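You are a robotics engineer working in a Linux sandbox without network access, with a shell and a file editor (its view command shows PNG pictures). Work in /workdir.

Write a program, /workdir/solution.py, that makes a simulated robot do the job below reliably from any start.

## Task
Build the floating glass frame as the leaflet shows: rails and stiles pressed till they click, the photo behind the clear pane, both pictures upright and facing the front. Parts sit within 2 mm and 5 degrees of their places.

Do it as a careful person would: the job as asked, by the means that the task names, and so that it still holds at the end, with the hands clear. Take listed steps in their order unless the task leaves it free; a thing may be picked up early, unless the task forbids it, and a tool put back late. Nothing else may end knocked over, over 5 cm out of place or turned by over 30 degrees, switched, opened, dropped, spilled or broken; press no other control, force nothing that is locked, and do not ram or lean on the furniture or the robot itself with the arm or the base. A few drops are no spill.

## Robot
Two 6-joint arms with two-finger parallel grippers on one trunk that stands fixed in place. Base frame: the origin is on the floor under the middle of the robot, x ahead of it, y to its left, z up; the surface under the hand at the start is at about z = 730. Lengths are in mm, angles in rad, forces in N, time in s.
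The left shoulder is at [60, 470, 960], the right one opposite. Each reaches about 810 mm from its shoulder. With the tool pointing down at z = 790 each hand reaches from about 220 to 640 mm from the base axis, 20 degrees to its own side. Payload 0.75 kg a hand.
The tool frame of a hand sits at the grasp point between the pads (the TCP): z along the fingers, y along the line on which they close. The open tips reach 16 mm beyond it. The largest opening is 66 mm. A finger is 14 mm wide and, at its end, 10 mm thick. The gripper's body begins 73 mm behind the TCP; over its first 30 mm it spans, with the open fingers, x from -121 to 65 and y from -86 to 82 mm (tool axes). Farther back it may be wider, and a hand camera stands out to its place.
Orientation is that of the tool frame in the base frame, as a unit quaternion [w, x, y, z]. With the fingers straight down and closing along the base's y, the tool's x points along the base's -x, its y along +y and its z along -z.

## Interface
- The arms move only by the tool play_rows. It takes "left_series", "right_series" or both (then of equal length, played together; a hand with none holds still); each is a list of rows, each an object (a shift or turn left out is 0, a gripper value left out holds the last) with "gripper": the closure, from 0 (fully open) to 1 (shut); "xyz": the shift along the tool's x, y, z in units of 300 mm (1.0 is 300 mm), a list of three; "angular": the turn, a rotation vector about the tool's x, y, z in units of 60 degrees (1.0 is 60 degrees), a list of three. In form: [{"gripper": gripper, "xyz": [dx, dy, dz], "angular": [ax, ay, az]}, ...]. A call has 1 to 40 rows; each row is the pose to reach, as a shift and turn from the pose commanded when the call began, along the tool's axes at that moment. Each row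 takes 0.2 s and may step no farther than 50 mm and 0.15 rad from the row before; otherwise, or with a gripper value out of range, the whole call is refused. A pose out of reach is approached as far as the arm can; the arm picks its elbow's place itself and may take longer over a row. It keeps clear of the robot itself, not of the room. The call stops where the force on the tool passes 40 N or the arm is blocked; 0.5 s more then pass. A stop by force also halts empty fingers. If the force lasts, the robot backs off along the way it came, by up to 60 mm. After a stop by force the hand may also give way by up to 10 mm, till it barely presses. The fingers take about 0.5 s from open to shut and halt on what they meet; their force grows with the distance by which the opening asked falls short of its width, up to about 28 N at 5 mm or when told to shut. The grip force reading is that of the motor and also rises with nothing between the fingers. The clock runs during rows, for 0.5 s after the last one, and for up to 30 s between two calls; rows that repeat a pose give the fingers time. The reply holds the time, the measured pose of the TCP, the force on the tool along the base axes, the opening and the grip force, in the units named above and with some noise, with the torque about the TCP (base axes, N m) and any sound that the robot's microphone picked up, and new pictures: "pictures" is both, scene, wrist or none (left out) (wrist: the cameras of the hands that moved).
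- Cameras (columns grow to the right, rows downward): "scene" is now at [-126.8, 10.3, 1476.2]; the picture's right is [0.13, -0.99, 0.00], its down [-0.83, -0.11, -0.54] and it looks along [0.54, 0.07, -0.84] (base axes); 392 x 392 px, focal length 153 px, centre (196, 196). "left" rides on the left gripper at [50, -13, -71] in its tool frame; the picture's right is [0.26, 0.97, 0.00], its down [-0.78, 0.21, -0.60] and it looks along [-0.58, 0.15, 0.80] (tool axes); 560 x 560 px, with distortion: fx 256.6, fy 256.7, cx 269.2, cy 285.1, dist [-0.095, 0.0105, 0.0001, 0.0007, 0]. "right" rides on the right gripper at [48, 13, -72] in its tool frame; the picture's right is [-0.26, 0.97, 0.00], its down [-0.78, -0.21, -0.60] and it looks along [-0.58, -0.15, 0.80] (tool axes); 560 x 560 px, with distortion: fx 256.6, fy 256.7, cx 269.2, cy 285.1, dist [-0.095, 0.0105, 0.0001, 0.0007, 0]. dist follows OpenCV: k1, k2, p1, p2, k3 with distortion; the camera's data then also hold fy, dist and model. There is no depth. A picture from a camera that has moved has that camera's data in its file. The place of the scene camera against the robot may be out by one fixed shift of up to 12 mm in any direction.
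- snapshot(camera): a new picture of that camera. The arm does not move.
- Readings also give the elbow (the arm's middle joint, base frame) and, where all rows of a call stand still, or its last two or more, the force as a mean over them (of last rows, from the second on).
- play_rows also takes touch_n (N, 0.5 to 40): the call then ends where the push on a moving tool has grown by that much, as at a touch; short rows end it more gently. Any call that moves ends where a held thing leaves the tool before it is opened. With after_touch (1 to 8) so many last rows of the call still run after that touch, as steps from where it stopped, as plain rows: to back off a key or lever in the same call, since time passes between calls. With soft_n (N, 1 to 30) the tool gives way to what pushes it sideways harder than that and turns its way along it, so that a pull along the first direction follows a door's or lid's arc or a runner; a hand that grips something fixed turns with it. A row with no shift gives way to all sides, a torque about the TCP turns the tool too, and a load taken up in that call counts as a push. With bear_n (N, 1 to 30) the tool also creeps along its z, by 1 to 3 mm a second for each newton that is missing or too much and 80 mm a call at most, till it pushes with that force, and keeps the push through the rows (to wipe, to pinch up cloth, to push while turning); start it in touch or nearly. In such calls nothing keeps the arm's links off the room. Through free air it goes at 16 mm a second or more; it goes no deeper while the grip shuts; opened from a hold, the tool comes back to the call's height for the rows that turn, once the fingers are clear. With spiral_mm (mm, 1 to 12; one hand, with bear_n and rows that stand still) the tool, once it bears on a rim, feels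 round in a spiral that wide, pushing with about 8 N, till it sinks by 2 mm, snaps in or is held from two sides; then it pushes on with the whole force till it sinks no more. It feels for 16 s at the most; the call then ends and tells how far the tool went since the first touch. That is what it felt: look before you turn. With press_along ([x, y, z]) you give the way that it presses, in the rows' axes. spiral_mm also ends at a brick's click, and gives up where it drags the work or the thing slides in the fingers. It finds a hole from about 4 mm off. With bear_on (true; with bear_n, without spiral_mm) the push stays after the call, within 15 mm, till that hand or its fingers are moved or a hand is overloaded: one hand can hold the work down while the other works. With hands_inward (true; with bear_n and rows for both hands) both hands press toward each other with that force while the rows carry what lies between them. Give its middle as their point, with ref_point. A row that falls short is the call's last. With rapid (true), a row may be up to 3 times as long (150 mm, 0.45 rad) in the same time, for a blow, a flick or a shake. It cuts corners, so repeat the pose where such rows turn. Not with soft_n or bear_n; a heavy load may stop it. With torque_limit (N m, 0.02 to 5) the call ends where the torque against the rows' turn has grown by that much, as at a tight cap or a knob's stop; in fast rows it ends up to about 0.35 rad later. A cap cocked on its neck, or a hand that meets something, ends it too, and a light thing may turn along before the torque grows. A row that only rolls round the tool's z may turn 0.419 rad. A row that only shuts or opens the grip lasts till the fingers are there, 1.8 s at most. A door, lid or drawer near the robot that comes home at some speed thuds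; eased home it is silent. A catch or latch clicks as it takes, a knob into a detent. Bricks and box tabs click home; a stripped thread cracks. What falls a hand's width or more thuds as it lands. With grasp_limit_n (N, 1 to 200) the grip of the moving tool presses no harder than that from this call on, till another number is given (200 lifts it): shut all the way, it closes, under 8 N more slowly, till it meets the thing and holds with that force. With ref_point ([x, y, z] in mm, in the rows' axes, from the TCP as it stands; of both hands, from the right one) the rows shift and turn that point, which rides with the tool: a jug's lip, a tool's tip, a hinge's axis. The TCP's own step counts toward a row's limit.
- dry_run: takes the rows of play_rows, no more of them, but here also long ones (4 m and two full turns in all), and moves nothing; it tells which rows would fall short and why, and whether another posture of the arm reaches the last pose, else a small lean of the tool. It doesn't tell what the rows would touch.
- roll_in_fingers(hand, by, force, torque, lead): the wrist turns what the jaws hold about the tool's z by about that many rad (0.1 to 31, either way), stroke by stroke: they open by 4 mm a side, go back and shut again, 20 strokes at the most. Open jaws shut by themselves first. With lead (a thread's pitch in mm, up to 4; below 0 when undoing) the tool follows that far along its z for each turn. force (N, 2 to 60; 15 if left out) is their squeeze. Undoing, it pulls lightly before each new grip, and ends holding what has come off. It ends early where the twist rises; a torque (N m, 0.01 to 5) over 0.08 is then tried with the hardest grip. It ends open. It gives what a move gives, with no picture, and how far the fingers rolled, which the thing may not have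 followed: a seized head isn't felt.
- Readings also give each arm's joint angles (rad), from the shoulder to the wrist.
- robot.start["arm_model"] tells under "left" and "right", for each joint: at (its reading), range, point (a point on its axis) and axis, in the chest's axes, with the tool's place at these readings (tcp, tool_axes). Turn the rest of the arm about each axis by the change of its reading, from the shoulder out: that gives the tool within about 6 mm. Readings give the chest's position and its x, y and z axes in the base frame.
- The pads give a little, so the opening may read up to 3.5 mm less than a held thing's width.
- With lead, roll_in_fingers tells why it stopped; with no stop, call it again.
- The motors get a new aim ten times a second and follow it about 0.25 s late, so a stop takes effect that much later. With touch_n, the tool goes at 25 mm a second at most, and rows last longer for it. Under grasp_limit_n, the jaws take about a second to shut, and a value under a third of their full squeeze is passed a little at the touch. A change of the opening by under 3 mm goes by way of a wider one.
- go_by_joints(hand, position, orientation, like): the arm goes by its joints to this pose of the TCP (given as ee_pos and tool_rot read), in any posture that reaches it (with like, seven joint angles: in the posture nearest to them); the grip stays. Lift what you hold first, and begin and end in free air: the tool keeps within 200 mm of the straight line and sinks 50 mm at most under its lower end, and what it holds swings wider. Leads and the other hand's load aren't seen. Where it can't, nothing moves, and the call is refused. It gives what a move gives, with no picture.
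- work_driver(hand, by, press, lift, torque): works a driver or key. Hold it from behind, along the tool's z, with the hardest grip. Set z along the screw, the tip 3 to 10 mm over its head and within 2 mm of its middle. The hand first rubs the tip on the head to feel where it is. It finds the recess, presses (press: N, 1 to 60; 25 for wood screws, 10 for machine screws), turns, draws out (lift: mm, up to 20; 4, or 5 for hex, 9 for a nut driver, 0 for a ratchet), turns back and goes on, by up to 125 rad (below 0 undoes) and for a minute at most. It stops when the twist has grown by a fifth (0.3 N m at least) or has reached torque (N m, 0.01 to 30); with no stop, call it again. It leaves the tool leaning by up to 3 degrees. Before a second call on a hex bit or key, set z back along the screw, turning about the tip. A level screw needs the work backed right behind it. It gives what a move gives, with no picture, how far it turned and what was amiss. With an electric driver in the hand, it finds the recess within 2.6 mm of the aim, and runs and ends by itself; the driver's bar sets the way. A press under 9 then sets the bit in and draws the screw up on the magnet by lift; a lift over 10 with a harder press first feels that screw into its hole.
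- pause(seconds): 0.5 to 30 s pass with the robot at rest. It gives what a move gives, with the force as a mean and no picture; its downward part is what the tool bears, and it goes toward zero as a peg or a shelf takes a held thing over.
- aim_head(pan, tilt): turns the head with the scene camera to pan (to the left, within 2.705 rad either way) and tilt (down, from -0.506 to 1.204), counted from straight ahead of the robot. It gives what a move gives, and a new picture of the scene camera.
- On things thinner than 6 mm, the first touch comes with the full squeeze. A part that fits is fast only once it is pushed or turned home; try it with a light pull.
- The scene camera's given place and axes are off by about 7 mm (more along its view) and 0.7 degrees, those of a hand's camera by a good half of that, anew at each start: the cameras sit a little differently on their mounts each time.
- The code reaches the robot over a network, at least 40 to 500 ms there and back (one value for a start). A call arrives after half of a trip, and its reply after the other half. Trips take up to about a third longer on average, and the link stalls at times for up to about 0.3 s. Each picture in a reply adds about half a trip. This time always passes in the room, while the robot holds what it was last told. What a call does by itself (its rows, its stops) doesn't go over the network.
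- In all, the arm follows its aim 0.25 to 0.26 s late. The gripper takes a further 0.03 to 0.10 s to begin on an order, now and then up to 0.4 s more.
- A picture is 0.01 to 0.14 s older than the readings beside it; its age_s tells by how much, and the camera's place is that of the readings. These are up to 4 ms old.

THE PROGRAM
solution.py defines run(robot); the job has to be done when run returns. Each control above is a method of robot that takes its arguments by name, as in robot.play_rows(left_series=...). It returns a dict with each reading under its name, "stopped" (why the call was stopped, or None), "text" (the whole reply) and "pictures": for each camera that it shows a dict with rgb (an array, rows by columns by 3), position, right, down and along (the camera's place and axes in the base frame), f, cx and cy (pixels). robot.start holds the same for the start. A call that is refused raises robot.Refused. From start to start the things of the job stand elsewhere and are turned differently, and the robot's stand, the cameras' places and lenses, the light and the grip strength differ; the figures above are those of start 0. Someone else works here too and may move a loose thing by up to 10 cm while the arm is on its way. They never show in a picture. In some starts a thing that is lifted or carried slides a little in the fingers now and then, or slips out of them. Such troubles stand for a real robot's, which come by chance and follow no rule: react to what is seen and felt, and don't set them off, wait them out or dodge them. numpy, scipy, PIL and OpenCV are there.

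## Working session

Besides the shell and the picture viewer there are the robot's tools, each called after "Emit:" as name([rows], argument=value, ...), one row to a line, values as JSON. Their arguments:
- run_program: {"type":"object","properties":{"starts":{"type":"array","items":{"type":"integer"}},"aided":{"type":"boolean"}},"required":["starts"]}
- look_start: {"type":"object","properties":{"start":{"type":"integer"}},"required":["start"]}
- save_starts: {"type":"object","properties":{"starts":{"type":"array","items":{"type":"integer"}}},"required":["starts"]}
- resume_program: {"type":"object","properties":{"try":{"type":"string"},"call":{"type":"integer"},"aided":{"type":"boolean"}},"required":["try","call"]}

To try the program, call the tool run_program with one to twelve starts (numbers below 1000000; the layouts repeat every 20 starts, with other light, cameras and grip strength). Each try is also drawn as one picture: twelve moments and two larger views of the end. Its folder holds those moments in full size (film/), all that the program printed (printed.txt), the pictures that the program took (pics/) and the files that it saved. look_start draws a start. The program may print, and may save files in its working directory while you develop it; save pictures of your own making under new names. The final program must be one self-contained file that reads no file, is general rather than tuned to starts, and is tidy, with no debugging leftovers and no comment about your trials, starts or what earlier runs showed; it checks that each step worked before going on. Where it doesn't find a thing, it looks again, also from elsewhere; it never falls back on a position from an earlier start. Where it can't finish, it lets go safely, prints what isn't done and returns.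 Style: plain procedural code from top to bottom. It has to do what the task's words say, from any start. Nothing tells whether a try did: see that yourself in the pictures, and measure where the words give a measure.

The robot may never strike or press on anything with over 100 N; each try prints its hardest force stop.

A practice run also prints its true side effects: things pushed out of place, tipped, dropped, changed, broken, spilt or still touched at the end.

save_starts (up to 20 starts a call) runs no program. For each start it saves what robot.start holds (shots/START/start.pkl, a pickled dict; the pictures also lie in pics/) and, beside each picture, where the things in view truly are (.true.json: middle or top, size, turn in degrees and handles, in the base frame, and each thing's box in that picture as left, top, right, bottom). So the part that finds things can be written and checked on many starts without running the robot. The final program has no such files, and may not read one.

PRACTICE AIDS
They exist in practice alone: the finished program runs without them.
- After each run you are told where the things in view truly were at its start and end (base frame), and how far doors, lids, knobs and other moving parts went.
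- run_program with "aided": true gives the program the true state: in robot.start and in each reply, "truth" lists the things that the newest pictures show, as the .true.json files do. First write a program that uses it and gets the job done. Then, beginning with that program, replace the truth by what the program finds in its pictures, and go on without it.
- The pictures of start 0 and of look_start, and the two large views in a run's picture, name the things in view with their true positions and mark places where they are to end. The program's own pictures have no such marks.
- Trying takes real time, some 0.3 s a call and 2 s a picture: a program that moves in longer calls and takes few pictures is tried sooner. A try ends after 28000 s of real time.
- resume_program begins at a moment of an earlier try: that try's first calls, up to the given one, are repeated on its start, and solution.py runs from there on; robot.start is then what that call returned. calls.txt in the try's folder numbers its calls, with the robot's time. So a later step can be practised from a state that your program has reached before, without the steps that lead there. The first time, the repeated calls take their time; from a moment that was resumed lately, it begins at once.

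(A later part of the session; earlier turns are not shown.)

```bash
cd /workdir && sed -n 625,690p runs/036_start179/log.txt | cut -c1-200
```

```text
[246 537s]     l 4  at [445.64  51.4  999.76] F [9.0, -5.7, 1.1] op 2.8   
[246 537s] FOOT low [ 1.9  1.4 91.7] high [ 1.9  1.4 92.6]
[247 539s]     l 4  at [445.63  51.49 992.55] F [-1.0, 2.8, 1.8] op 2.8   
[247 539s] FOOT low [ 1.6  0.9 84.7] high [ 1.9  0.9 85.2]
[249 539s] LOOK ['left', 'right'] () 2.2s plinth 302/315 board 77/77 photo  379/489 clear  295/439 backdr 159/159 bottom 65/85 first  106/118 second 192/204 top ra 22/22
[249 539s]       innov l [-0.6  -0.51 -0.45 -0.03 -0.04 -0.12] sd [0.27 0.27 0.39 0.05 0.05 0.07]
[249 539s]       innov r [ 0.13  0.01  0.07  0.01 -0.01 -0.08] sd [0.23 0.2  0.23 0.03 0.04 0.05]
[249 539s]        clear pane moved [ 0.79  1.05  3.16  0.99 -0.61  0.18] at [ -26.65    0.93  100.32   -0.62   -1.05 -179.88] sd [0.22 0.43 0.37 0.22 0.1  0.12]
[249 539s] REL clear pane low [ 1.   0.9 87.7] z [87.7 88.9 88.9] rot [-0.7  0.4  0.1] plinth [471.5  46.8]
[250 543s]     l 4  at [445.83  50.28 983.72] F [-3.5, 4.4, -0.5] op 2.8   
[250 543s] FOOT low [ 1.3  1.7 78.8] high [ 1.1  1.7 79.7]
[251 544s]     l 4  at [445.59  50.06 974.29] F [1.4, -1.0, 3.2] op 2.8   
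[251 544s] FOOT low [ 1.6  1.3 69.4] high [ 1.6  1.3 70.2]
[252 546s]     l 4  at [445.36  49.92 967.18] F [0.6, 1.0, 3.0] op 2.8   
[252 546s] FOOT low [ 1.3  0.8 62.5] high [ 1.5  0.7 62.9]
[253 547s]     l 4  at [445.13  50.19 959.46] F [1.4, 0.1, 3.3] op 2.8   
[253 547s] FOOT low [ 1.   1.  54.8] high [ 1.4  1.  55.2]
[254 548s]     l 4  at [445.4   49.85 952.95] F [1.3, -0.1, 2.8] op 2.8   
[254 548s] FOOT low [ 1.5  0.5 48.3] high [ 1.9  0.5 48.6]
[256 548s] LOOK ['left', 'right'] () 1.7s plinth 294/303 board 63/63 photo  367/444 clear  212/290 backdr 129/129 bottom 65/70 first  123/132 second 199/218
[256 548s]       innov l [-0.28  0.31 -0.56 -0.04  0.04  0.04] sd [0.27 0.27 0.38 0.06 0.06 0.08]
[256 548s]       innov r [-0.22 -0.1  -0.1   0.01 -0.03 -0.01] sd [0.24 0.21 0.23 0.03 0.05 0.06]
[256 548s]        clear pane moved [ 0.1   3.49 -1.06  1.15 -0.03 -0.28] at [-26.71  -2.46  59.82  -0.21   1.64 179.54] sd [0.28 0.51 0.4  0.26 0.13 0.15]
[256 548s] REL clear pane low [ 1.5 -2.5 46.9] z [46.9 48.8 48.8] rot [-1.  -0.1 -0.4] plinth [471.7  46.5]
[257 552s]     l 4  at [444.6   49.81 949.06] F [0.7, 2.0, 4.6] op 2.8   
[257 552s] FOOT low [ 0.8 -0.8 43.3] high [ 0.6 -0.8 43.5]
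[258 553s]     l 4  at [444.6   49.42 948.15] F [-0.6, 3.1, 5.2] op 2.8   
[258 553s] FOOT low [ 1.1 -1.2 42.4] high [ 1.  -1.2 42.6]
[260 553s] LOOK ['left', 'right'] () 1.7s plinth 304/305 board 64/64 photo  341/415 clear  178/247 backdr 118/118 bottom 61/61 first  86/92 second 205/219
[260 553s]       innov l [-0.25 -0.27  0.09 -0.03  0.09 -0.01] sd [0.25 0.25 0.3  0.05 0.05 0.08]
[260 553s]       innov r [ 0.08 -0.13 -0.09  0.01  0.01 -0.02] sd [0.23 0.2  0.24 0.03 0.04 0.06]
[260 553s]        clear pane moved [-0.64  2.1  -0.61  0.86  0.33  0.23] at [ -25.76   -2.99   53.73    0.99   -1.7  -179.94] sd [0.21 0.51 0.35 0.25 0.1  0.13]
[260 553s] REL clear pane low [ 1.9 -3.  40.7] z [40.8 42.7 42.7] rot [-1.1 -0.6  0. ] plinth [471.5  46.3]
[261 557s]     l 4  at [444.67  49.2  943.55] F [-2.0, 0.6, 0.2] op 2.8  ['heard: pop'] 
[261 557s] FOOT low [ 0.5 -0.9 37.2] high [ 0.5 -0.9 37.2]
[263 557s] LOOK ['left', 'right'] () 1.5s plinth 313/315 board 59/59 photo  312/392 clear  168/231 backdr 117/117 bottom 52/52 first  70/72 second 212/231
[263 557s]       innov l [-0.04 -0.29  0.15  0.03  0.14  0.01] sd [0.25 0.25 0.29 0.05 0.05 0.08]
[263 557s]       innov r [-0.11 -0.06 -0.12  0.01 -0.    0.02] sd [0.23 0.2  0.24 0.03 0.04 0.06]
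[263 557s]        clear pane moved [-0.48  1.55 -0.03  0.59  0.21 -0.22] at [-26.28  -2.53  49.01  -0.52   1.16 179.74] sd [0.18 0.51 0.33 0.25 0.08 0.12]
[263 557s] REL clear pane low [ 1.7 -2.5 36.3] z [36.3 37.7 37.7] rot [-0.7 -0.3 -0.3] plinth [471.4  46.1]
[263 557s] RESULT push_home clear pane True
[263 557s] BEGIN let_go clear pane
[264 560s]     l 3  at [445.56  48.66 944.99] F [-5.7, 5.9, -3.7] op 2.8   
[265 561s]     l 1  at [446.16  47.86 945.38] F [0.8, -1.1, 0.6] op 20.5   
[266 563s]     l 7  at [446.55  56.18 979.68] F [2.4, -3.0, 0.3] op 20.5   
[266 563s]         miss [ 0.16 -2.65  1.06] [-0.06 -0.11 -0.17] dq [-0.2   0.41 -0.91  0.05  0.35 -0.13] side [0 0 0 0 0 0]
[268 563s] LOOK ['left', 'right'] ['clear pane'] 1.7s plinth 317/317 board 83/83 photo  373/516 clear  146/156(128/132) backdr 134/134 bottom 51/57 first  131/194 second 211/217
[268 563s]       innov l [ 0.37  0.22  0.28  0.05 -0.02  0.04] sd [0.25 0.26 0.26 0.05 0.04 0.08]
[268 563s]       innov r [ 0.02  0.14 -0.   -0.04 -0.    0.02] sd [0.24 0.2  0.24 0.03 0.04 0.06]
[268 563s]        clear pane moved [-3.08 -0.45  0.12  0.12  1.15 -0.44] at [-24.67   0.45  12.12  -1.79   0.19 179.55] sd [0.36 0.34 0.28 0.15 0.15 0.15]
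[268 563s] RESULT let_go clear pane None
[268 563s] DONE clear pane [ 3.08  0.45  0.12 -0.12 -1.15 -0.44] clicks 2
[268 563s] CHECKPOINT in clear pane
[268 563s] PRINT The clear pane is in its place.
[268 563s] PLAN top rail right cost 0.0 pad [ 0.  0. 10.] dir [ 0.  0. -1.] camx [-0. -1. -0.] stop [-153.36 -115.37  -19.92   -0.      0.01   21.44] 14.3s
[269 580s]     r 1  at [ 380.74  -93.4  1055.9 ] F [0.4, 0.7, 0.1] op 45.8   
[270 584s]     r 14  at [ 374.02 -270.25  795.13] F [2.9, 1.5, 1.6] op 45.8   
[270 584s]         miss [4.58 4.95 1.12] [ 0.25 -0.54 -0.26] dq [ 0.3   0.43 -1.1  -0.12  0.08  0.65] side [0 0 0 0 0 0]
[271 584s] LOOK ['right'] ['top rail'] 0.5s board 18/18 backdr 51/51 top ra 85/98(18/18)
[271 584s]       innov r [-0.61  0.41  2.09 -0.1  -0.17 -0.12] sd [0.6  0.45 0.19 0.11 0.1  0.18]
[271 584s]        top rail moved [-0.73  0.65  0.01  0.   -0.   -0.15] at [-107.52 -320.42  -19.9    -0.01    0.    -92.16] sd [0.46 0.63 0.04 0.01 0.01 0.2 ]
[272 586s]     r 3  at [ 368.85 -273.76  784.31] F [1.5, 2.0, 1.0] op 45.8   
[272 586s]         miss [-1.26  0.74  0.3 ] [0.32 0.2  0.1 ] dq [ 0.   -0.13  0.16  0.58 -0.03 -0.53] side [0 0 0 0 0 0]
[273 587s]     r 6  at [ 370.73 -275.85  758.82] F [-0.9, -0.3, 0.5] op 45.8   
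[273 587s]         miss [ 0.62 -1.34 -0.19] [ 0.01 -0.15  0.15] dq [-0.19 -0.05  0.16 -0.12 -0.24 -0.24] side [0 0 0 0 0 0]
[274 587s] LOOK ['right'] ['top rail'] 0.4s board 15/17 backdr 30/30 top ra 83/92(13/13)
```

Emit:
run_program(starts=[180,181,182,183,184,185,186,187,188,189,190,191])

```text
start 180: the program ran to its end; ended at 1046 s after 432 calls; force stops 0; side effects: none; picture: runs/037_start180/film.png
truly, at the start (base frame, mm): sunset photo pane middle [443.0, 290.0, 816.0], turned -90.0 degrees; clear cover pane middle [518.0, 350.0, 816.0], turned -90.0 degrees; backdrop picture middle [538.0, -205.0, 850.0], turned -90.0 degrees; mortised bottom rail middle [395.0, 299.0, 751.0], turned -98.0 degrees; grooved stile middle [368.0, -132.0, 753.0], turned -88.0 degrees; grooved stile middle [360.0, -186.0, 753.0], turned -93.0 degrees; nailed top rail middle [412.0, -285.0, 747.0], turned -137.0 degrees; floating frame parts board middle [425.0, 50.0, 745.0], turned -90.0 degrees; weighted plinth middle [475.0, 50.0, 749.0], turned -90.0 degrees; round foot middle [520.0, -445.0, 739.0], turned -90.0 degrees
truly, at the end (base frame, mm): sunset photo pane middle [444.0, 56.0, 844.0], turned -90.0 degrees; clear cover pane middle [441.0, 56.0, 844.0], turned 90.0 degrees; backdrop picture middle [504.0, 55.0, 852.0], turned -90.0 degrees; mortised bottom rail middle [442.0, 55.0, 764.0], turned 90.0 degrees; grooved stile middle [442.0, -2.0, 844.0], turned 90.0 degrees; grooved stile middle [443.0, 112.0, 844.0], turned 89.0 degrees; nailed top rail middle [442.0, 55.0, 922.0], turned -91.0 degrees; round foot middle [520.0, -445.0, 739.0], turned -90.0 degrees; finial collar middle [520.0, -525.0, 735.0], turned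 -90.0 degrees; ball bead middle [520.0, -615.0, 744.0], turned -90.0 degrees
The bottom rail is in its place.
the first stile is not where it was; trying again
The first stile is in its place.
The second stile is in its place.
The photo pane is in its place.
The clear pane is in its place.
The top rail is in its place.
The backdrop is in its place.

start 181: the program ran to its end; ended at 961 s after 440 calls; force stops 0; side effects: none; picture: runs/037_start181/film.png
truly, at the start (base frame, mm): sunset photo pane middle [493.0, 240.0, 816.0], turned -90.0 degrees; clear cover pane middle [568.0, 300.0, 816.0], turned -90.0 degrees; backdrop picture middle [588.0, -255.0, 850.0], turned -90.0 degrees; mortised bottom rail middle [434.0, 259.0, 751.0], turned 66.0 degrees; grooved stile middle [418.0, -182.0, 753.0], turned -88.0 degrees; grooved stile middle [410.0, -236.0, 753.0], turned -93.0 degrees; nailed top rail middle [415.0, -320.0, 747.0], turned -2.0 degrees; floating frame parts board middle [475.0, 0.0, 745.0], turned -90.0 degrees; weighted plinth middle [525.0, 0.0, 749.0], turned -90.0 degrees; round foot middle [570.0, -495.0, 739.0], turned -90.0 degrees
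truly, at the end (base frame, mm): sunset photo pane middle [492.0, 20.0, 844.0], turned -102.0 degrees; clear cover pane middle [489.0, 21.0, 844.0], turned -102.0 degrees; backdrop picture middle [551.0, 8.0, 852.0], turned -102.0 degrees; mortised bottom rail middle [490.0, 21.0, 764.0], turned -102.0 degrees; grooved stile middle [502.0, 76.0, 844.0], turned 78.0 degrees; grooved stile middle [478.0, -35.0, 844.0], turned 78.0 degrees; nailed top rail middle [490.0, 21.0, 922.0], turned 78.0 degrees; round foot middle [570.0, -495.0, 739.0], turned -90.0 degrees
The bottom rail is in its place.
The first stile is in its place.
The second stile is in its place.
The photo pane is in its place.
The clear pane is in its place.
the plinth is not where it was; trying again
The top rail is in its place.
The backdrop is in its place.

start 182: the program ran to its end; ended at 984 s after 422 calls; force stops 0; side effects: none; picture: runs/037_start182/film.png
truly, at the start (base frame, mm): sunset photo pane middle [443.0, 290.0, 816.0], turned -90.0 degrees; clear cover pane middle [518.0, 350.0, 816.0], turned -90.0 degrees; backdrop picture middle [538.0, -205.0, 850.0], turned -90.0 degrees; mortised bottom rail middle [402.0, 293.0, 751.0], turned 96.0 degrees; grooved stile middle [368.0, -132.0, 753.0], turned -88.0 degrees; grooved stile middle [360.0, -186.0, 753.0], turned -93.0 degrees; nailed top rail middle [365.0, -270.0, 747.0], turned -2.0 degrees; floating frame parts board middle [425.0, 50.0, 745.0], turned -90.0 degrees; weighted plinth middle [475.0, 50.0, 749.0], turned -90.0 degrees
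truly, at the end (base frame, mm): sunset photo pane middle [446.0, 51.0, 844.0], turned -89.0 degrees; clear cover pane middle [443.0, 50.0, 844.0], turned 91.0 degrees; backdrop picture middle [507.0, 52.0, 852.0], turned -89.0 degrees; mortised bottom rail middle [445.0, 51.0, 764.0], turned 91.0 degrees; grooved stile middle [444.0, 108.0, 844.0], turned 90.0 degrees; grooved stile middle [445.0, -6.0, 844.0], turned 92.0 degrees; nailed top rail middle [445.0, 51.0, 922.0], turned 91.0 degrees; round foot middle [520.0, -445.0, 739.0], turned -90.0 degrees; finial collar middle [520.0, -525.0, 735.0], turned -90.0 degrees; ball bead middle [520.0, -615.0, 744.0], turned -90.0 degrees
The bottom rail is in its place.
The first stile is in its place.
The second stile is in its place.
The photo pane is in its place.
The clear pane is in its place.
The top rail is in its place.
The backdrop is in its place.

start 183: the program ran to its end; ended at 1215 s after 408 calls; force stops 0; side effects: none; picture: runs/037_start183/film.png
truly, at the start (base frame, mm): sunset photo pane middle [443.0, 290.0, 816.0], turned -90.0 degrees; clear cover pane middle [518.0, 350.0, 816.0], turned -90.0 degrees; backdrop picture middle [538.0, -205.0, 850.0], turned -90.0 degrees; mortised bottom rail middle [335.0, 301.0, 751.0], turned 73.0 degrees; grooved stile middle [368.0, -132.0, 753.0], turned -88.0 degrees; grooved stile middle [360.0, -186.0, 753.0], turned -93.0 degrees; nailed top rail middle [346.0, -259.0, 747.0], turned -177.0 degrees; floating frame parts board middle [425.0, 50.0, 745.0], turned -90.0 degrees; weighted plinth middle [475.0, 50.0, 749.0], turned -90.0 degrees
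truly, at the end (base frame, mm): sunset photo pane middle [446.0, 51.0, 844.0], turned -92.0 degrees; clear cover pane middle [443.0, 50.0, 844.0], turned 88.0 degrees; backdrop picture middle [506.0, 49.0, 852.0], turned -92.0 degrees; mortised bottom rail middle [444.0, 51.0, 764.0], turned -92.0 degrees; grooved stile middle [443.0, -6.0, 844.0], turned 90.0 degrees; grooved stile middle [446.0, 108.0, 844.0], turned 87.0 degrees; nailed top rail middle [444.0, 51.0, 922.0], turned -92.0 degrees; round foot middle [520.0, -445.0, 739.0], turned -90.0 degrees; finial collar middle [520.0, -525.0, 735.0], turned -90.0 degrees; ball bead middle [520.0, -615.0, 744.0], turned -90.0 degrees
The bottom rail is in its place.
The first stile is in its place.
The second stile is in its place.
The photo pane is in its place.
The clear pane is in its place.
The top rail is in its place.
The backdrop is in its place.

start 184: the program ran to its end; ended at 1313 s after 456 calls; force stops 0; side effects: none; picture: runs/037_start184/film.png
truly, at the start (base frame, mm): sunset photo pane middle [543.0, 290.0, 816.0], turned -90.0 degrees; clear cover pane middle [618.0, 350.0, 816.0], turned -90.0 degrees; backdrop picture middle [638.0, -205.0, 850.0], turned -90.0 degrees; mortised bottom rail middle [478.0, 288.0, 751.0], turned 103.0 degrees; grooved stile middle [468.0, -132.0, 753.0], turned -88.0 degrees; grooved stile middle [460.0, -186.0, 753.0], turned -93.0 degrees; nailed top rail middle [465.0, -270.0, 747.0], turned -2.0 degrees
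truly, at the end (base frame, mm): sunset photo pane middle [545.0, 53.0, 844.0], turned -91.0 degrees; clear cover pane middle [542.0, 54.0, 844.0], turned -91.0 degrees; backdrop picture middle [605.0, 53.0, 852.0], turned -91.0 degrees; mortised bottom rail middle [543.0, 54.0, 764.0], turned 89.0 degrees; grooved stile middle [544.0, 111.0, 844.0], turned 89.0 degrees; grooved stile middle [542.0, -3.0, 844.0], turned 90.0 degrees; nailed top rail middle [543.0, 54.0, 922.0], turned 89.0 degrees
The bottom rail is in its place.
the first stile has slipped out of the fingers; trying again
The first stile is in its place.
The second stile is in its place.
The photo pane is in its place.
The clear pane is in its place.
The top rail is in its place.
The backdrop is in its place.

start 185: the program ran to its end; ended at 859 s after 370 calls; force stops 0; side effects: none; picture: runs/037_start185/film.png
truly, at the start (base frame, mm): sunset photo pane middle [443.0, 290.0, 816.0], turned -90.0 degrees; clear cover pane middle [518.0, 350.0, 816.0], turned -90.0 degrees; backdrop picture middle [538.0, -205.0, 850.0], turned -90.0 degrees; mortised bottom rail middle [359.0, 300.0, 751.0], turned -127.0 degrees; grooved stile middle [368.0, -132.0, 753.0], turned -88.0 degrees; grooved stile middle [360.0, -186.0, 753.0], turned -93.0 degrees; nailed top rail middle [365.0, -270.0, 747.0], turned -2.0 degrees; floating frame parts board middle [425.0, 50.0, 745.0], turned -90.0 degrees; weighted plinth middle [475.0, 50.0, 749.0], turned -90.0 degrees; round foot middle [520.0, -445.0, 739.0], turned -90.0 degrees; tapered stem middle [610.0, -445.0, 741.0], turned -90.0 degrees; finial collar middle [520.0, -525.0, 735.0], turned -90.0 degrees; candle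 cup middle [610.0, -525.0, 747.0], turned -90.0 degrees; spool spindle middle [700.0, -445.0, 745.0], turned -90.0 degrees; ball bead middle [520.0, -615.0, 744.0], turned -90.0 degrees; vase spindle middle [700.0, -525.0, 756.0], turned -90.0 degrees
truly, at the end (base frame, mm): sunset photo pane middle [445.0, 52.0, 844.0], turned -90.0 degrees; clear cover pane middle [442.0, 52.0, 844.0], turned 90.0 degrees; backdrop picture middle [505.0, 52.0, 852.0], turned -90.0 degrees; mortised bottom rail middle [443.0, 52.0, 764.0], turned 90.0 degrees; grooved stile middle [443.0, 109.0, 844.0], turned 89.0 degrees; grooved stile middle [443.0, -5.0, 844.0], turned 90.0 degrees; nailed top rail middle [443.0, 52.0, 922.0], turned 90.0 degrees; round foot middle [520.0, -445.0, 739.0], turned -90.0 degrees; finial collar middle [520.0, -525.0, 735.0], turned -90.0 degrees; ball bead middle [520.0, -615.0, 744.0], turned -90.0 degrees
The bottom rail is in its place.
The first stile is in its place.
The second stile is in its place.
The photo pane is in its place.
The clear pane is in its place.
The top rail is in its place.
The backdrop is in its place.

start 186: the program ran to its end; ended at 961 s after 386 calls; force stops 0; side effects: none; picture: runs/037_start186/film.png
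truly, at the start (base frame, mm): sunset photo pane middle [493.0, 340.0, 816.0], turned -90.0 degrees; clear cover pane middle [568.0, 400.0, 816.0], turned -90.0 degrees; backdrop picture middle [588.0, -155.0, 850.0], turned -90.0 degrees; mortised bottom rail middle [407.0, 342.0, 751.0], turned 154.0 degrees; grooved stile middle [418.0, -82.0, 753.0], turned -88.0 degrees; grooved stile middle [410.0, -136.0, 753.0], turned -93.0 degrees; nailed top rail middle [415.0, -220.0, 747.0], turned -2.0 degrees; floating frame parts board middle [475.0, 100.0, 745.0], turned -90.0 degrees; weighted plinth middle [525.0, 100.0, 749.0], turned -90.0 degrees
truly, at the end (base frame, mm): sunset photo pane middle [497.0, 105.0, 844.0], turned -91.0 degrees; clear cover pane middle [494.0, 106.0, 844.0], turned 89.0 degrees; backdrop picture middle [557.0, 105.0, 852.0], turned -91.0 degrees; mortised bottom rail middle [496.0, 105.0, 764.0], turned 89.0 degrees; grooved stile middle [496.0, 162.0, 844.0], turned 88.0 degrees; grooved stile middle [495.0, 48.0, 844.0], turned 91.0 degrees; nailed top rail middle [496.0, 105.0, 922.0], turned 89.0 degrees; round foot middle [570.0, -395.0, 739.0], turned -90.0 degrees; finial collar middle [570.0, -475.0, 735.0], turned -90.0 degrees
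The bottom rail is in its place.
The first stile is in its place.
The second stile is in its place.
The photo pane is in its place.
The clear pane is in its place.
the top rail has slipped out of the fingers; trying again
The top rail is in its place.
The backdrop is in its place.

start 187: the program ran to its end; ended at 783 s after 326 calls; force stops 0; side effects: none; picture: runs/037_start187/film.png
truly, at the start (base frame, mm): sunset photo pane middle [443.0, 290.0, 816.0], turned -90.0 degrees; clear cover pane middle [518.0, 350.0, 816.0], turned -90.0 degrees; backdrop picture middle [538.0, -205.0, 850.0], turned -90.0 degrees; mortised bottom rail middle [359.0, 303.0, 751.0], turned -51.0 degrees; grooved stile middle [368.0, -132.0, 753.0], turned -88.0 degrees; grooved stile middle [360.0, -186.0, 753.0], turned -93.0 degrees; nailed top rail middle [365.0, -270.0, 747.0], turned -2.0 degrees; floating frame parts board middle [425.0, 50.0, 745.0], turned -90.0 degrees; weighted plinth middle [475.0, 50.0, 749.0], turned -90.0 degrees; round foot middle [520.0, -445.0, 739.0], turned -90.0 degrees
truly, at the end (base frame, mm): sunset photo pane middle [445.0, 51.0, 844.0], turned -91.0 degrees; clear cover pane middle [442.0, 52.0, 844.0], turned 89.0 degrees; backdrop picture middle [506.0, 51.0, 852.0], turned -91.0 degrees; mortised bottom rail middle [444.0, 51.0, 764.0], turned -91.0 degrees; grooved stile middle [445.0, 108.0, 844.0], turned 89.0 degrees; grooved stile middle [443.0, -6.0, 844.0], turned 90.0 degrees; nailed top rail middle [444.0, 51.0, 922.0], turned 89.0 degrees; round foot middle [520.0, -445.0, 739.0], turned -90.0 degrees; finial collar middle [520.0, -525.0, 735.0], turned -90.0 degrees; ball bead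 middle [520.0, -615.0, 744.0], turned -90.0 degrees
The bottom rail is in its place.
The first stile is in its place.
The second stile is in its place.
The photo pane is in its place.
The clear pane is in its place.
The top rail is in its place.
The backdrop is in its place.

start 188: the program ran to its end; ended at 848 s after 362 calls; force stops 0; side effects: none; picture: runs/037_start188/film.png
truly, at the start (base frame, mm): sunset photo pane middle [443.0, 390.0, 816.0], turned -90.0 degrees; clear cover pane middle [518.0, 450.0, 816.0], turned -90.0 degrees; backdrop picture middle [538.0, -105.0, 850.0], turned -90.0 degrees; mortised bottom rail middle [317.0, 408.0, 751.0], turned 146.0 degrees; grooved stile middle [368.0, -32.0, 753.0], turned -88.0 degrees; grooved stile middle [360.0, -86.0, 753.0], turned -93.0 degrees; nailed top rail middle [365.0, -170.0, 747.0], turned -2.0 degrees; floating frame parts board middle [425.0, 150.0, 745.0], turned -90.0 degrees; weighted plinth middle [475.0, 150.0, 749.0], turned -90.0 degrees; round foot middle [520.0, -345.0, 739.0], turned -90.0 degrees; tapered stem middle [610.0, -345.0, 741.0], turned -90.0 degrees; floating glass frame leaflet middle [764.0, 240.0, 863.0], turned -100.0 degrees; finial collar middle [520.0, -425.0, 735.0], turned -90.0 degrees
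truly, at the end (base frame, mm): sunset photo pane middle [450.0, 151.0, 844.0], turned -91.0 degrees; clear cover pane middle [446.0, 151.0, 844.0], turned -91.0 degrees; backdrop picture middle [510.0, 151.0, 852.0], turned -90.0 degrees; mortised bottom rail middle [448.0, 151.0, 764.0], turned 89.0 degrees; grooved stile middle [447.0, 94.0, 844.0], turned 88.0 degrees; grooved stile middle [448.0, 208.0, 844.0], turned 90.0 degrees; nailed top rail middle [448.0, 151.0, 922.0], turned 89.0 degrees; finial collar middle [520.0, -425.0, 735.0], turned -90.0 degrees; ball bead middle [520.0, -515.0, 744.0], turned -90.0 degrees; round foot middle [520.0, -345.0, 739.0], turned -90.0 degrees; spacer ring middle [520.0, -595.0, 734.0], turned -90.0 degrees; candle cup middle [610.0, -425.0, 747.0], turned -90.0 degrees
The bottom rail is in its place.
The first stile is in its place.
The second stile is in its place.
The photo pane is in its place.
The clear pane is in its place.
The top rail is in its place.
The backdrop is in its place.

start 189: the program ran to its end; ended at 1075 s after 397 calls; force stops 0; side effects: none; picture: runs/037_start189/film.png
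truly, at the start (base frame, mm): sunset photo pane middle [493.0, 340.0, 816.0], turned -90.0 degrees; clear cover pane middle [568.0, 400.0, 816.0], turned -90.0 degrees; backdrop picture middle [588.0, -155.0, 850.0], turned -90.0 degrees; mortised bottom rail middle [368.0, 353.0, 751.0], turned 150.0 degrees; grooved stile middle [418.0, -82.0, 753.0], turned -88.0 degrees; grooved stile middle [410.0, -136.0, 753.0], turned -93.0 degrees; nailed top rail middle [415.0, -220.0, 747.0], turned -2.0 degrees; floating frame parts board middle [475.0, 100.0, 745.0], turned -90.0 degrees; weighted plinth middle [525.0, 100.0, 749.0], turned -90.0 degrees; round foot middle [570.0, -395.0, 739.0], turned -90.0 degrees; tapered stem middle [660.0, -395.0, 741.0], turned -90.0 degrees; finial collar middle [570.0, -475.0, 735.0], turned -90.0 degrees
truly, at the end (base frame, mm): sunset photo pane middle [493.0, 104.0, 844.0], turned -90.0 degrees; clear cover pane middle [490.0, 103.0, 844.0], turned 90.0 degrees; backdrop picture middle [553.0, 104.0, 852.0], turned -90.0 degrees; mortised bottom rail middle [491.0, 104.0, 764.0], turned -90.0 degrees; grooved stile middle [491.0, 161.0, 844.0], turned 89.0 degrees; grooved stile middle [491.0, 47.0, 844.0], turned 90.0 degrees; nailed top rail middle [491.0, 104.0, 922.0], turned -90.0 degrees; round foot middle [570.0, -395.0, 739.0], turned -90.0 degrees; finial collar middle [570.0, -475.0, 735.0], turned -90.0 degrees
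the bottom rail is not where it was; trying again
The bottom rail is in its place.
The first stile is in its place.
The second stile is in its place.
The photo pane is in its place.
The clear pane is in its place.
The top rail is in its place.
The backdrop is in its place.

start 190: the program ran to its end; ended at 955 s after 382 calls; force stops 0; side effects: none; picture: runs/037_start190/film.png
truly, at the start (base frame, mm): sunset photo pane middle [443.0, 240.0, 816.0], turned -90.0 degrees; clear cover pane middle [518.0, 300.0, 816.0], turned -90.0 degrees; backdrop picture middle [538.0, -255.0, 850.0], turned -90.0 degrees; mortised bottom rail middle [346.0, 254.0, 751.0], turned -5.0 degrees; grooved stile middle [368.0, -182.0, 753.0], turned -88.0 degrees; grooved stile middle [360.0, -236.0, 753.0], turned -93.0 degrees; nailed top rail middle [365.0, -320.0, 747.0], turned -2.0 degrees; floating frame parts board middle [425.0, 0.0, 745.0], turned -90.0 degrees; weighted plinth middle [475.0, 0.0, 749.0], turned -90.0 degrees; round foot middle [520.0, -495.0, 739.0], turned -90.0 degrees
truly, at the end (base frame, mm): sunset photo pane middle [446.0, 3.0, 844.0], turned -89.0 degrees; clear cover pane middle [443.0, 3.0, 844.0], turned 91.0 degrees; backdrop picture middle [507.0, 4.0, 852.0], turned -89.0 degrees; mortised bottom rail middle [445.0, 3.0, 764.0], turned -89.0 degrees; grooved stile middle [445.0, -54.0, 844.0], turned 92.0 degrees; grooved stile middle [444.0, 60.0, 844.0], turned 90.0 degrees; nailed top rail middle [445.0, 3.0, 922.0], turned 91.0 degrees; round foot middle [520.0, -495.0, 739.0], turned -90.0 degrees; finial collar middle [520.0, -575.0, 735.0], turned -90.0 degrees
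The bottom rail is in its place.
The first stile is in its place.
The second stile is in its place.
The photo pane is in its place.
The clear pane is in its place.
the top rail is not where it was; trying again
The top rail is in its place.
The backdrop is in its place.

start 191: the program ran to its end; ended at 1037 s after 401 calls; force stops 0; side effects: none; picture: runs/037_start191/film.png
truly, at the start (base frame, mm): sunset photo pane middle [443.0, 340.0, 816.0], turned -90.0 degrees; clear cover pane middle [518.0, 400.0, 816.0], turned -90.0 degrees; backdrop picture middle [538.0, -155.0, 850.0], turned -90.0 degrees; mortised bottom rail middle [335.0, 340.0, 751.0], turned -86.0 degrees; grooved stile middle [368.0, -82.0, 753.0], turned -88.0 degrees; grooved stile middle [360.0, -136.0, 753.0], turned -93.0 degrees; nailed top rail middle [365.0, -220.0, 747.0], turned -2.0 degrees; floating frame parts board middle [425.0, 100.0, 745.0], turned -90.0 degrees; weighted plinth middle [475.0, 100.0, 749.0], turned -90.0 degrees
truly, at the end (base frame, mm): sunset photo pane middle [445.0, 104.0, 844.0], turned -92.0 degrees; clear cover pane middle [442.0, 103.0, 844.0], turned 88.0 degrees; backdrop picture middle [506.0, 101.0, 852.0], turned -92.0 degrees; mortised bottom rail middle [443.0, 103.0, 764.0], turned -92.0 degrees; grooved stile middle [446.0, 160.0, 844.0], turned 88.0 degrees; grooved stile middle [441.0, 46.0, 844.0], turned 87.0 degrees; nailed top rail middle [443.0, 103.0, 922.0], turned -92.0 degrees; round foot middle [520.0, -395.0, 739.0], turned -90.0 degrees; finial collar middle [520.0, -475.0, 735.0], turned -90.0 degrees; ball bead middle [520.0, -565.0, 744.0], turned -90.0 degrees
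the bottom rail is not where it was; trying again
The bottom rail is in its place.
The first stile is in its place.
The second stile is in its place.
The photo pane is in its place.
The clear pane is in its place.
The top rail is in its place.
The backdrop is in its place.
```

View /workdir/runs/037_start181/film.png

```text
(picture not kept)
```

```bash
cd /workdir; ls runs/037_start181 runs/037_start181/film; ls runs/037_start181/pics | wc -l; sed -n 1,5p runs/037_start181/calls.txt; cat runs/037_start181/printed.txt; ls runs/037_start181/pics | grep scene
```

```text
runs/037_start181:
calls.txt
film
film.png
pics
printed.txt
solution.py

runs/037_start181/film:
00_0s.png
01_62s.png
02_95s.png
03_139s.png
04_201s.png
05_259s.png
06_322s.png
07_410s.png
08_525s.png
09_649s.png
10_782s.png
11_961s.png
362
1 7.7 s snapshot
2 17.6 s play_rows
3 17.7 s snapshot
4 30.9 s play_rows
5 31.0 s snapshot
The bottom rail is in its place.
The first stile is in its place.
The second stile is in its place.
The photo pane is in its place.
The clear pane is in its place.
the plinth is not where it was; trying again
The top rail is in its place.
The backdrop is in its place.
000_scene.json
000_scene.png
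001_scene.json
001_scene.png
387_scene.json
387_scene.png
```

```bash
cd /workdir && sed -n 330,392p runs/037_start181/calls.txt | tr '\n' ';'; echo; ls runs/037_start181/pics | grep png | awk -F_ '$1>=335 && $1<=392' | tr '\n' ' '; cat dev/show.py
```

```text
330 710.6 s snapshot;331 713.0 s play_rows;332 714.8 s play_rows;333 714.8 s snapshot;334 716.9 s play_rows;335 717.9 s play_rows;336 720.1 s play_rows;337 720.2 s snapshot;338 738.8 s play_rows;339 747.0 s play_rows;340 748.0 s play_rows;341 761.8 s play_rows;342 761.9 s snapshot;343 762.0 s snapshot;344 763.2 s snapshot;345 763.4 s snapshot;346 770.3 s play_rows;347 771.5 s play_rows;348 776.9 s play_rows;349 782.0 s play_rows;350 782.1 s snapshot;351 803.2 s play_rows;352 815.0 s play_rows;353 815.1 s snapshot;354 815.3 s snapshot;355 818.0 s play_rows;356 818.1 s snapshot;357 818.3 s snapshot;358 820.0 s play_rows;359 821.2 s play_rows;360 822.4 s play_rows;361 824.0 s play_rows;362 825.2 s play_rows;363 825.3 s snapshot;364 825.4 s snapshot;365 827.5 s play_rows;366 831.0 s play_rows;367 831.1 s snapshot;368 831.3 s snapshot;369 833.3 s play_rows;370 834.3 s play_rows;371 836.3 s play_rows;372 836.4 s snapshot;373 836.5 s snapshot;374 838.5 s play_rows;375 840.4 s play_rows;376 841.6 s play_rows;377 843.4 s play_rows;378 845.3 s play_rows;379 847.1 s play_rows;380 848.9 s play_rows;381 850.1 s play_rows;382 852.4 s play_rows;383 852.5 s snapshot;384 852.6 s snapshot;385 855.7 s play_rows;386 863.7 s play_rows;387 863.8 s snapshot;388 865.8 s play_rows;389 867.9 s play_rows;390 868.0 s snapshot;391 869.8 s play_rows;392 870.8 s play_rows;
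335_left.png 336_right.png 340_left.png 341_right.png 343_left.png 344_right.png 350_left.png 351_right.png 356_left.png 357_right.png 361_left.png 362_right.png 365_right.png 368_right.png 373_right.png 379_left.png 380_right.png 381_left.png 382_right.png 387_scene.png 390_left.png 391_right.png # show.py RUN n n n : overlays of the fitted state after the looks at these calls
exec(open('dev/off.py').read()); exec(open('dev/dbg2.py').read()); DBG['off']=True
import glob
run='runs/'+sys.argv[1]; ims=[]
ns=[a for a in sys.argv[2:] if a[0]!='-']
for f in ([f'{run}/seen_{int(a):03d}.pkl' for a in ns] or sorted(glob.glob(run+'/seen_*.pkl'))):
    d=load(f)
    for h in d['hands']: ims.append(overlay(ARM[h]['view'],list(THING.values())+robot_nodes(),1.5 if '-b' in sys.argv else 1,text='%d %s'%(d['n'],h)))
montage(ims,'pics/a.png',2 if '-b' in sys.argv else 3 if len(ims)<10 else 4)
```

```bash
cd /workdir && cat > dev/mont.py <<'E'
import sys,cv2,numpy as np,glob,os
run=sys.argv[1]; a,b=int(sys.argv[2]),int(sys.argv[3]); side=sys.argv[4] if len(sys.argv)>4 else ''
fs=[f for f in sorted(glob.glob(f'runs/{run}/pics/*{side}.png')) if a<=int(os.path.basename(f).split('_')[0])<=b]
ims=[]
for f in fs:
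    im=cv2.resize(cv2.imread(f),(400,400),interpolation=cv2.INTER_AREA)
    cv2.putText(im,os.path.basename(f)[:-4],(5,18),0,.6,(0,255,255),2); ims.append(im)
while len(ims)%4: ims.append(np.zeros_like(ims[0]))
cv2.imwrite('pics/a.png',np.vstack([np.hstack(ims[i:i+4]) for i in range(0,len(ims),4)]))
E
python dev/mont.py 037_start181 350 391; cat runs/037_start181/pics/379_left.json | head -c 600
```

```text
{"position": [395.1, 139.2, 1040.8], "right": [-0.8418, -0.1213, -0.526], "down": [0.2195, 0.8134, -0.5388], "along": [0.4931, -0.569, -0.6581], "f": 256.6, "cx": 269.2, "cy": 285.1, "fy": 256.7, "dist": [-0.095, 0.0105, 0.0001, 0.0007, 0], "model": "radial", "age_s": 0.117}
```

View /workdir/pics/a.png

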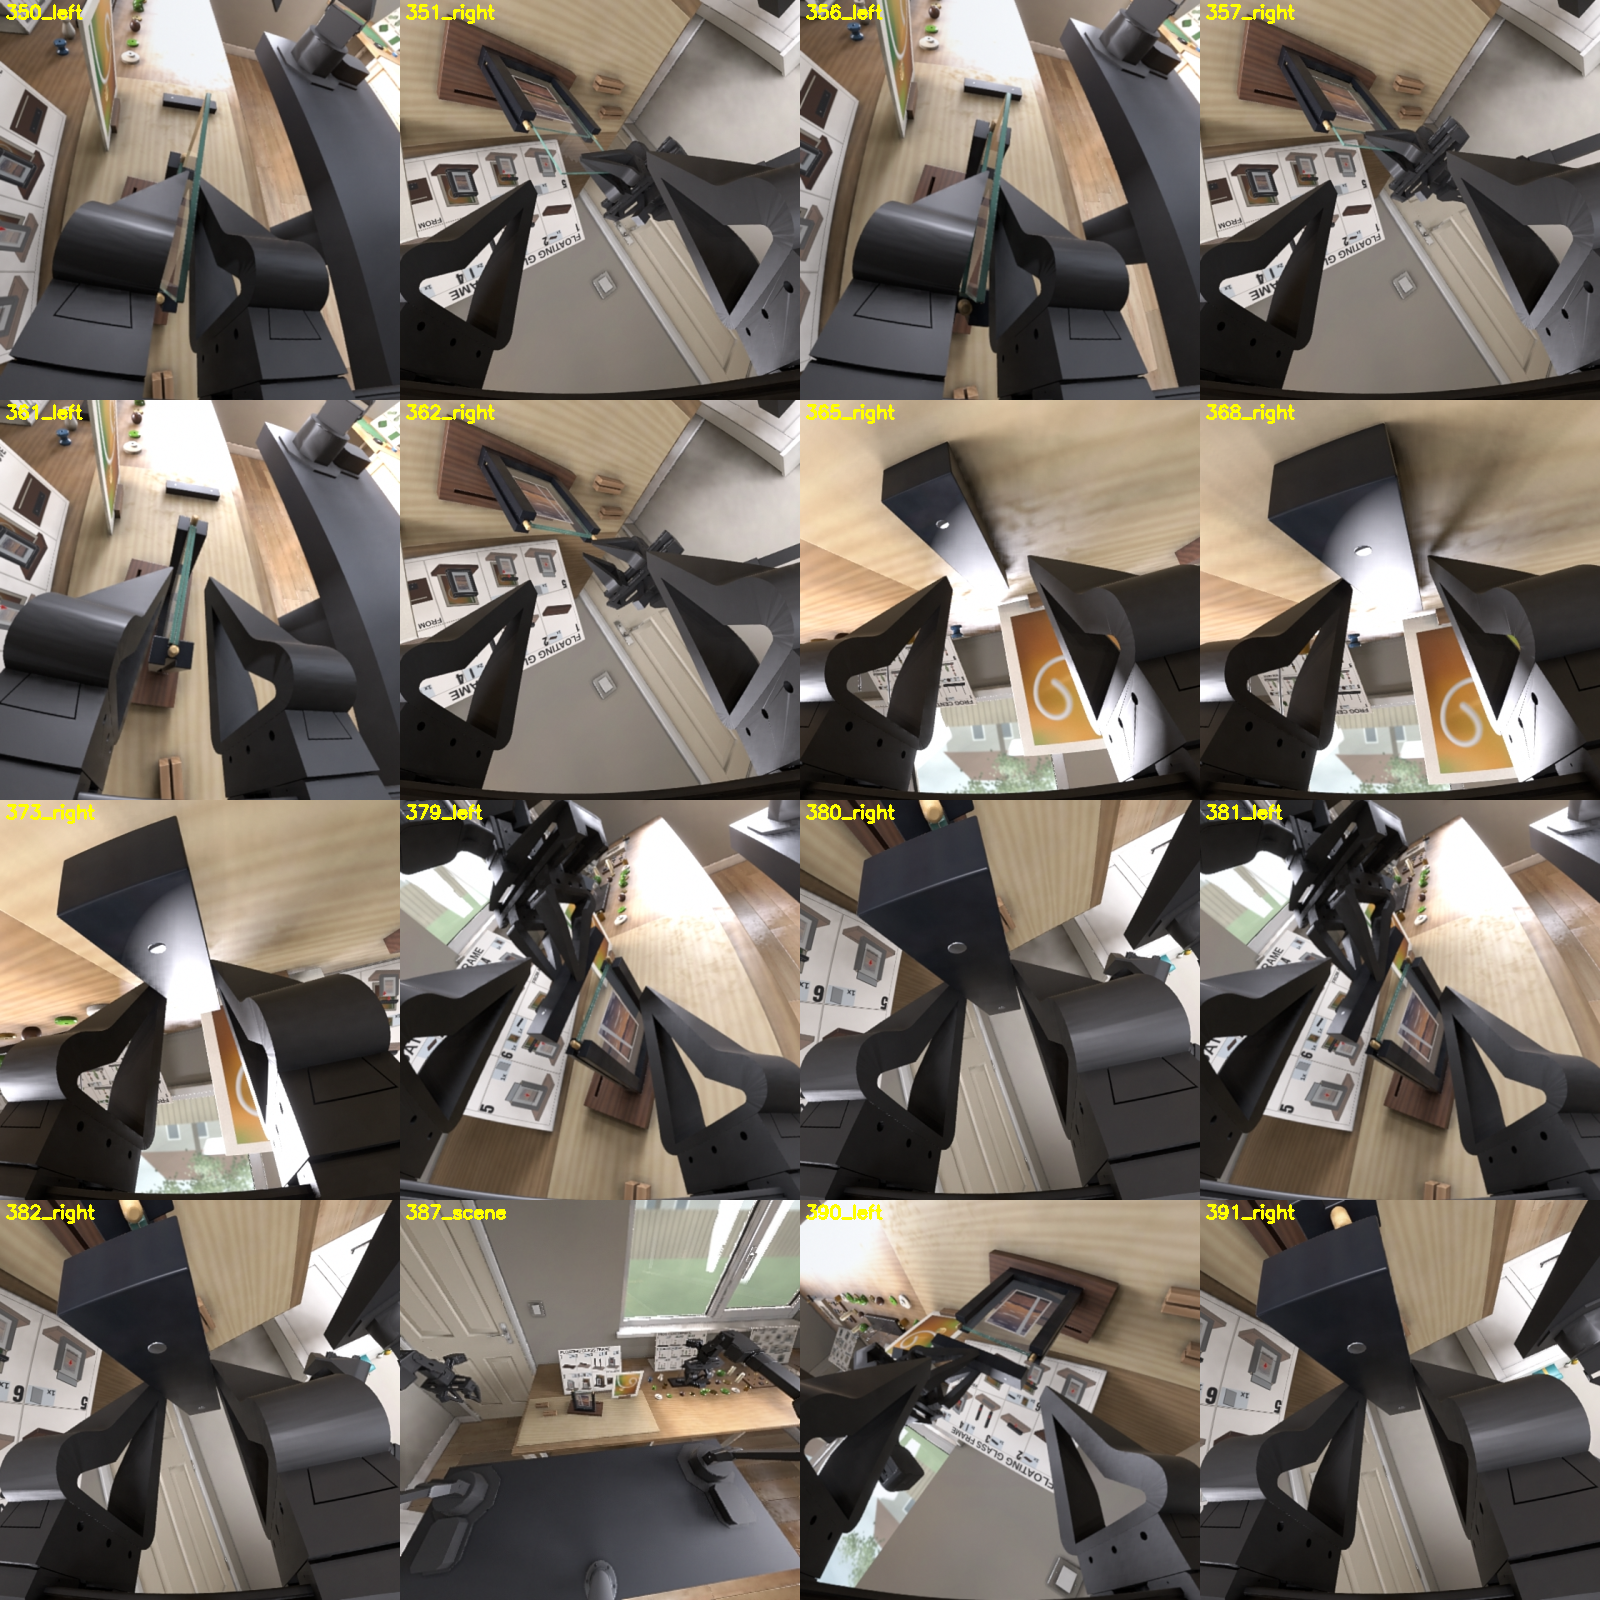

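```bash
cd /workdir && grep -l "plinth is not where" runs/03[3-7]*/printed.txt runs/02[3-9]*/printed.txt; echo; for d in runs/03[3-7]_*; do x=$(grep -h "not where it was" $d/printed.txt | tr '\n' '|'); [ -n "$x" ] && echo "$d $x"; done | cut -c1-170; cat dev/dbg2.py | head -120
```

```text
runs/035_start135/printed.txt
runs/037_start181/printed.txt
runs/025_start61/printed.txt
runs/025_start64/printed.txt
runs/025_start68/printed.txt
runs/025_start74/printed.txt
runs/025_start75/printed.txt
runs/025_start77/printed.txt
runs/025_start79/printed.txt
runs/029_start116/printed.txt

runs/033_start122 the first stile is not where it was; trying again|
runs/033_start129 the first stile is not where it was; trying again|
runs/033_start130 the second stile is not where it was; trying again|
runs/034_start125 the second stile is not where it was; trying again|
runs/034_start134 the bottom rail is not where it was; trying again|
runs/035_start135 the plinth is not where it was; trying again|the top rail is not where it was; trying again|
runs/035_start141 the clear pane is not where it was; trying again|
runs/035_start153 the top rail is not where it was; trying again|
runs/036_start136 the first stile is not where it was; trying again|
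runs/036_start175 the bottom rail is not where it was; trying again|
runs/037_start180 the first stile is not where it was; trying again|
runs/037_start181 the plinth is not where it was; trying again|
runs/037_start189 the bottom rail is not where it was; trying again|
runs/037_start190 the top rail is not where it was; trying again|
runs/037_start191 the bottom rail is not where it was; trying again|


# ======== DEBUG HARNESS (not part of the solution)
import sys, pickle, time, io, os, traceback
np.set_printoptions(precision=2, suppress=True, linewidth=220)
DBG = {'n': 0, 'rgb': {}, 't0': time.time(), 't': 0, 'off': False}
def tw(T):
    d = twist(T); return np.r_[d[:3], np.degrees(d[3:])].round(2)
def sd(n):
    d = np.sqrt(np.diag(n['cov'])); return np.r_[d[:3], np.degrees(d[3:])].round(2)
LOGF = None
def P(*a):
    global LOGF
    if LOGF is None: LOGF = sys.stdout if DBG['off'] else open('log.txt', 'w')
    print('[%d %.0fs]' % (DBG['n'], DBG['t']), *a, file=LOGF, flush=True)
_make_view = make_view
def make_view(picture, camera_node):
    v = _make_view(picture, camera_node); v['call'] = DBG['n']
    DBG['rgb'][id(v['image'])] = (v['image'], cv2.imencode('.png', picture['rgb'])[1])
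    for k in list(DBG['rgb'])[:-8]:
        if not any(a.get('view', {}).get('image') is DBG['rgb'][k][0] for a in ARM.values()): del DBG['rgb'][k]
    return v
class _Pk(pickle.Pickler):
    def persistent_id(self, o):
        if isinstance(o, dict) and 'tangents' in o:
            for k, s in SHAPES.items():
                if s is o: return ('s', k)
        if isinstance(o, np.ndarray) and id(o) in DBG['rgb']: return ('i', DBG['rgb'][id(o)][1].tobytes())
class _Up(pickle.Unpickler):
    def persistent_load(self, p):
        if p[0] == 's': return SHAPES[p[1]]
        b = np.frombuffer(p[1], np.uint8); im = cv2.GaussianBlur(cv2.imdecode(b, 1).astype(np.float32), (0, 0), .5) + 12
        DBG['rgb'][id(im)] = (im, b); return im
def dump(tag, **extra):
    if DBG['off']: return
    with open('%s_%03d.pkl' % (tag, DBG['n']), 'wb') as f:
        _Pk(f).dump({'ARM': ARM, 'THING': THING, 'n': DBG['n'], 'JOB': {k: v for k, v in ROBOT.items() if k != 'robot'}, **extra})
def load(path):
    DBG['rgb'].clear()
    d = _Up(open(path, 'rb')).load()
    ARM.clear(); ARM.update(d['ARM']); THING.clear(); THING.update(d['THING']); ROBOT.update(d['JOB']); DBG['n'] = d['n']
    return d
_call = call
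def call(control, **a):
    if DBG['t'] > DBG.get('cap', 1e9): raise Cap()
    r = _call(control, **a); DBG['n'] += 1; DBG['t'] = r.get('t', DBG['t']); DBG['key'] = keyof(r)
    if control == 'snapshot' and 'heard' in r['text']: P('SNAPSHOT', r['text'])
    if control != 'snapshot':
        hs = [h for h in HANDS if h + '_series' in a] or [a.get('hand', 'left')]; h = hs[0]
        extra = [l for l in r['text'].split('\n') if not l.startswith(('left_', 'right_', 'chest', 'head', 't:')) and 'joints allow' not in l]
        P('   ', h[0], len(a.get(h + '_series', [])), [k for k in a if 'series' not in k] or '', 'at', tool(h)[:3, 3], 'F', r[h + '_contact_force'], 'op', r[h + '_opening'], r['stopped'] or '', extra or '', {k: r[k] for k in r if 'sound' in k} or '')
    return r
_play = play
def play(hand, postures, *a, **k):
    r = _play(hand, postures, *a, **k); G = frames(ARM[hand]['geometry'], postures[-1])[-1]
    P('        miss', tool(hand)[:3, 3] - G[:3, 3], np.degrees(twist(tool(hand) @ inv(G))[3:]), 'dq', np.degrees(ARM[hand]['q'] - postures[-1]), 'side', ARM[hand]['side'].astype(int))
    return r
_interpret = interpret
def interpret(views, wanted=(), **k):
    hands = [h for h in HANDS if any(v is ARM[h]['view'] for v in views)]
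    dump('look', hands=hands, wanted=wanted, k=k)
    T0 = {h: tool(h) for h in HANDS}; W0 = {n: t['T'] for n, t in THING.items()}; t = time.process_time()
    c = _interpret(views, wanted, **k)
    P('LOOK', hands, wanted, '%.1fs' % (time.process_time() - t), ' '.join('%s %d/%d' % (n[:6], *v[:2]) + ('(%d/%d)' % (*v[3:],) if n in wanted else '') for n, v in c.items() if v[1]))
    for h in hands: P('      innov', h[0], tw(inv(T0[h]) @ tool(h)), 'sd', sd(ARM[h]['tool']))
    for n, th in THING.items():
        m = apart(W0[n], th['T'])
        if n in wanted or m[0] > 1 or m[1] > 1: P('      ', n, 'moved', tw(inv(W0[n]) @ th['T']), 'at', tw(inv(where(THING['plinth'])) @ where(th)), 'sd', sd(th))
    dump('seen', hands=hands)
    return c
def checkpoint(label):
    if DBG['off']: return
    dump('state'); open('states.txt','a').write('%d %s %s\n' % (DBG['n'], DBG.get('key'), label)); P('CHECKPOINT', label)
def keyof(r):
    return '%.1f' % r['t'] if 'left_ee_pos' in r else '/'.join('%.0f' % x for x in list(r['pictures'].values())[0]['position'])
def resume(robot):
    if robot.start.get('t', 1) < .5: return None
    best = None
    for l in open('/workdir/resume.txt').read().splitlines():
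        r, n = l.split()[:2]; n = int(n)
        f = [f for f in ('/workdir/runs/%s/%s_%03d.pkl' % (r, k, n) for k in ('state', 'seen')) if os.path.exists(f)][0]
        load(f); s = robot.start
        if 'left_ee_pos' in s: d = sum(np.linalg.norm(frames(nominal(h), ARM[h]['read'])[-1][:3, 3] - s[h + '_ee_pos']) for h in HANDS)
        else: d = sum(np.linalg.norm((frames(nominal(h), ARM[h]['read'])[-1] @ ARM[h]['camera']['T'])[:3, 3] - p['position']) for h, p in s['pictures'].items())
        if best is None or d < best[0]: best = d, f
    load(best[1]); ROBOT['robot'] = robot; P('RESUMED', best); print('RESUMED', best)
    return best[1]
def rel(name):
    T = inv(where(THING['plinth']) @ PLACES[name]) @ where(THING[name])
    return tw(T @ turn(Z, 180) if T[0, 0] < 0 else T)
_plan = plan
def plan(name):
    t = time.process_time(); r = _plan(name)
    P('PLAN', name, r[0], 'cost %.1f' % r[1][0], 'pad', (r[1][1] @ PAD)[:3, 3], 'dir', r[1][1][:3, 2], 'camx', r[1][1][:3, 0], 'stop', None if r[2] is None else tw(inv(where(THING['plinth'])) @ r[2]), '%.1fs' % (time.process_time() - t))
    return r
_law = look_at_work
def look_at_work(name, *a, **k):
    _law(name, *a, **k); o = foot_offsets(name) if 'goal' in THING[name] else np.zeros((4, 3))
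    T = inv(THING[name]['goal']) @ inv(where(THING['plinth'])) @ where(THING[name]); R = THING[name]['goal'][:3, :3]
    P('REL', name, 'low', o[0].round(1), 'z', o[1:, 2].round(1), 'rot', (R @ tw(T)[3:]).round(1), 'plinth', where(THING['plinth'])[:2, 3].round(1))
class Cap(BaseException): pass
def guarded(f):
    def run(robot):
        try: f(robot)
        except (Exception, Cap): P(traceback.format_exc()); print(traceback.format_exc()[-300:])
        P('END real %.0f s, cpu %.0f s' % (time.time() - DBG['t0'], time.process_time()))
    return run
def traced(f):
    def g(hand, name, *a):
        P('BEGIN', f.__name__, name, *a[:1]); r = f(hand, name, *a); P('RESULT', f.__name__, name, r); return r
    return g
_pf = press_frame
def press_frame(hand):
    P('BEGIN press_frame'); _pf(hand); P('RESULT press_frame', rel('top rail'), where(THING['plinth'])[:2, 3])
enter, push_home, let_go, carry_over, probe = map(traced, (enter, push_home, let_go, carry_over, probe))
def FO(name):
    o = foot_offsets(name); return 'low', o[0].round(1), 'high', o[3].round(1)
_hover, _press, _glide, _to = hover, press, glide, lean_of
def hover(hand, name, *a):
    n = DBG['n']; r = _hover(hand, name, *a); P('HOVER', name, DBG['n'] - n, 'moves', *FO(name)); return r
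```

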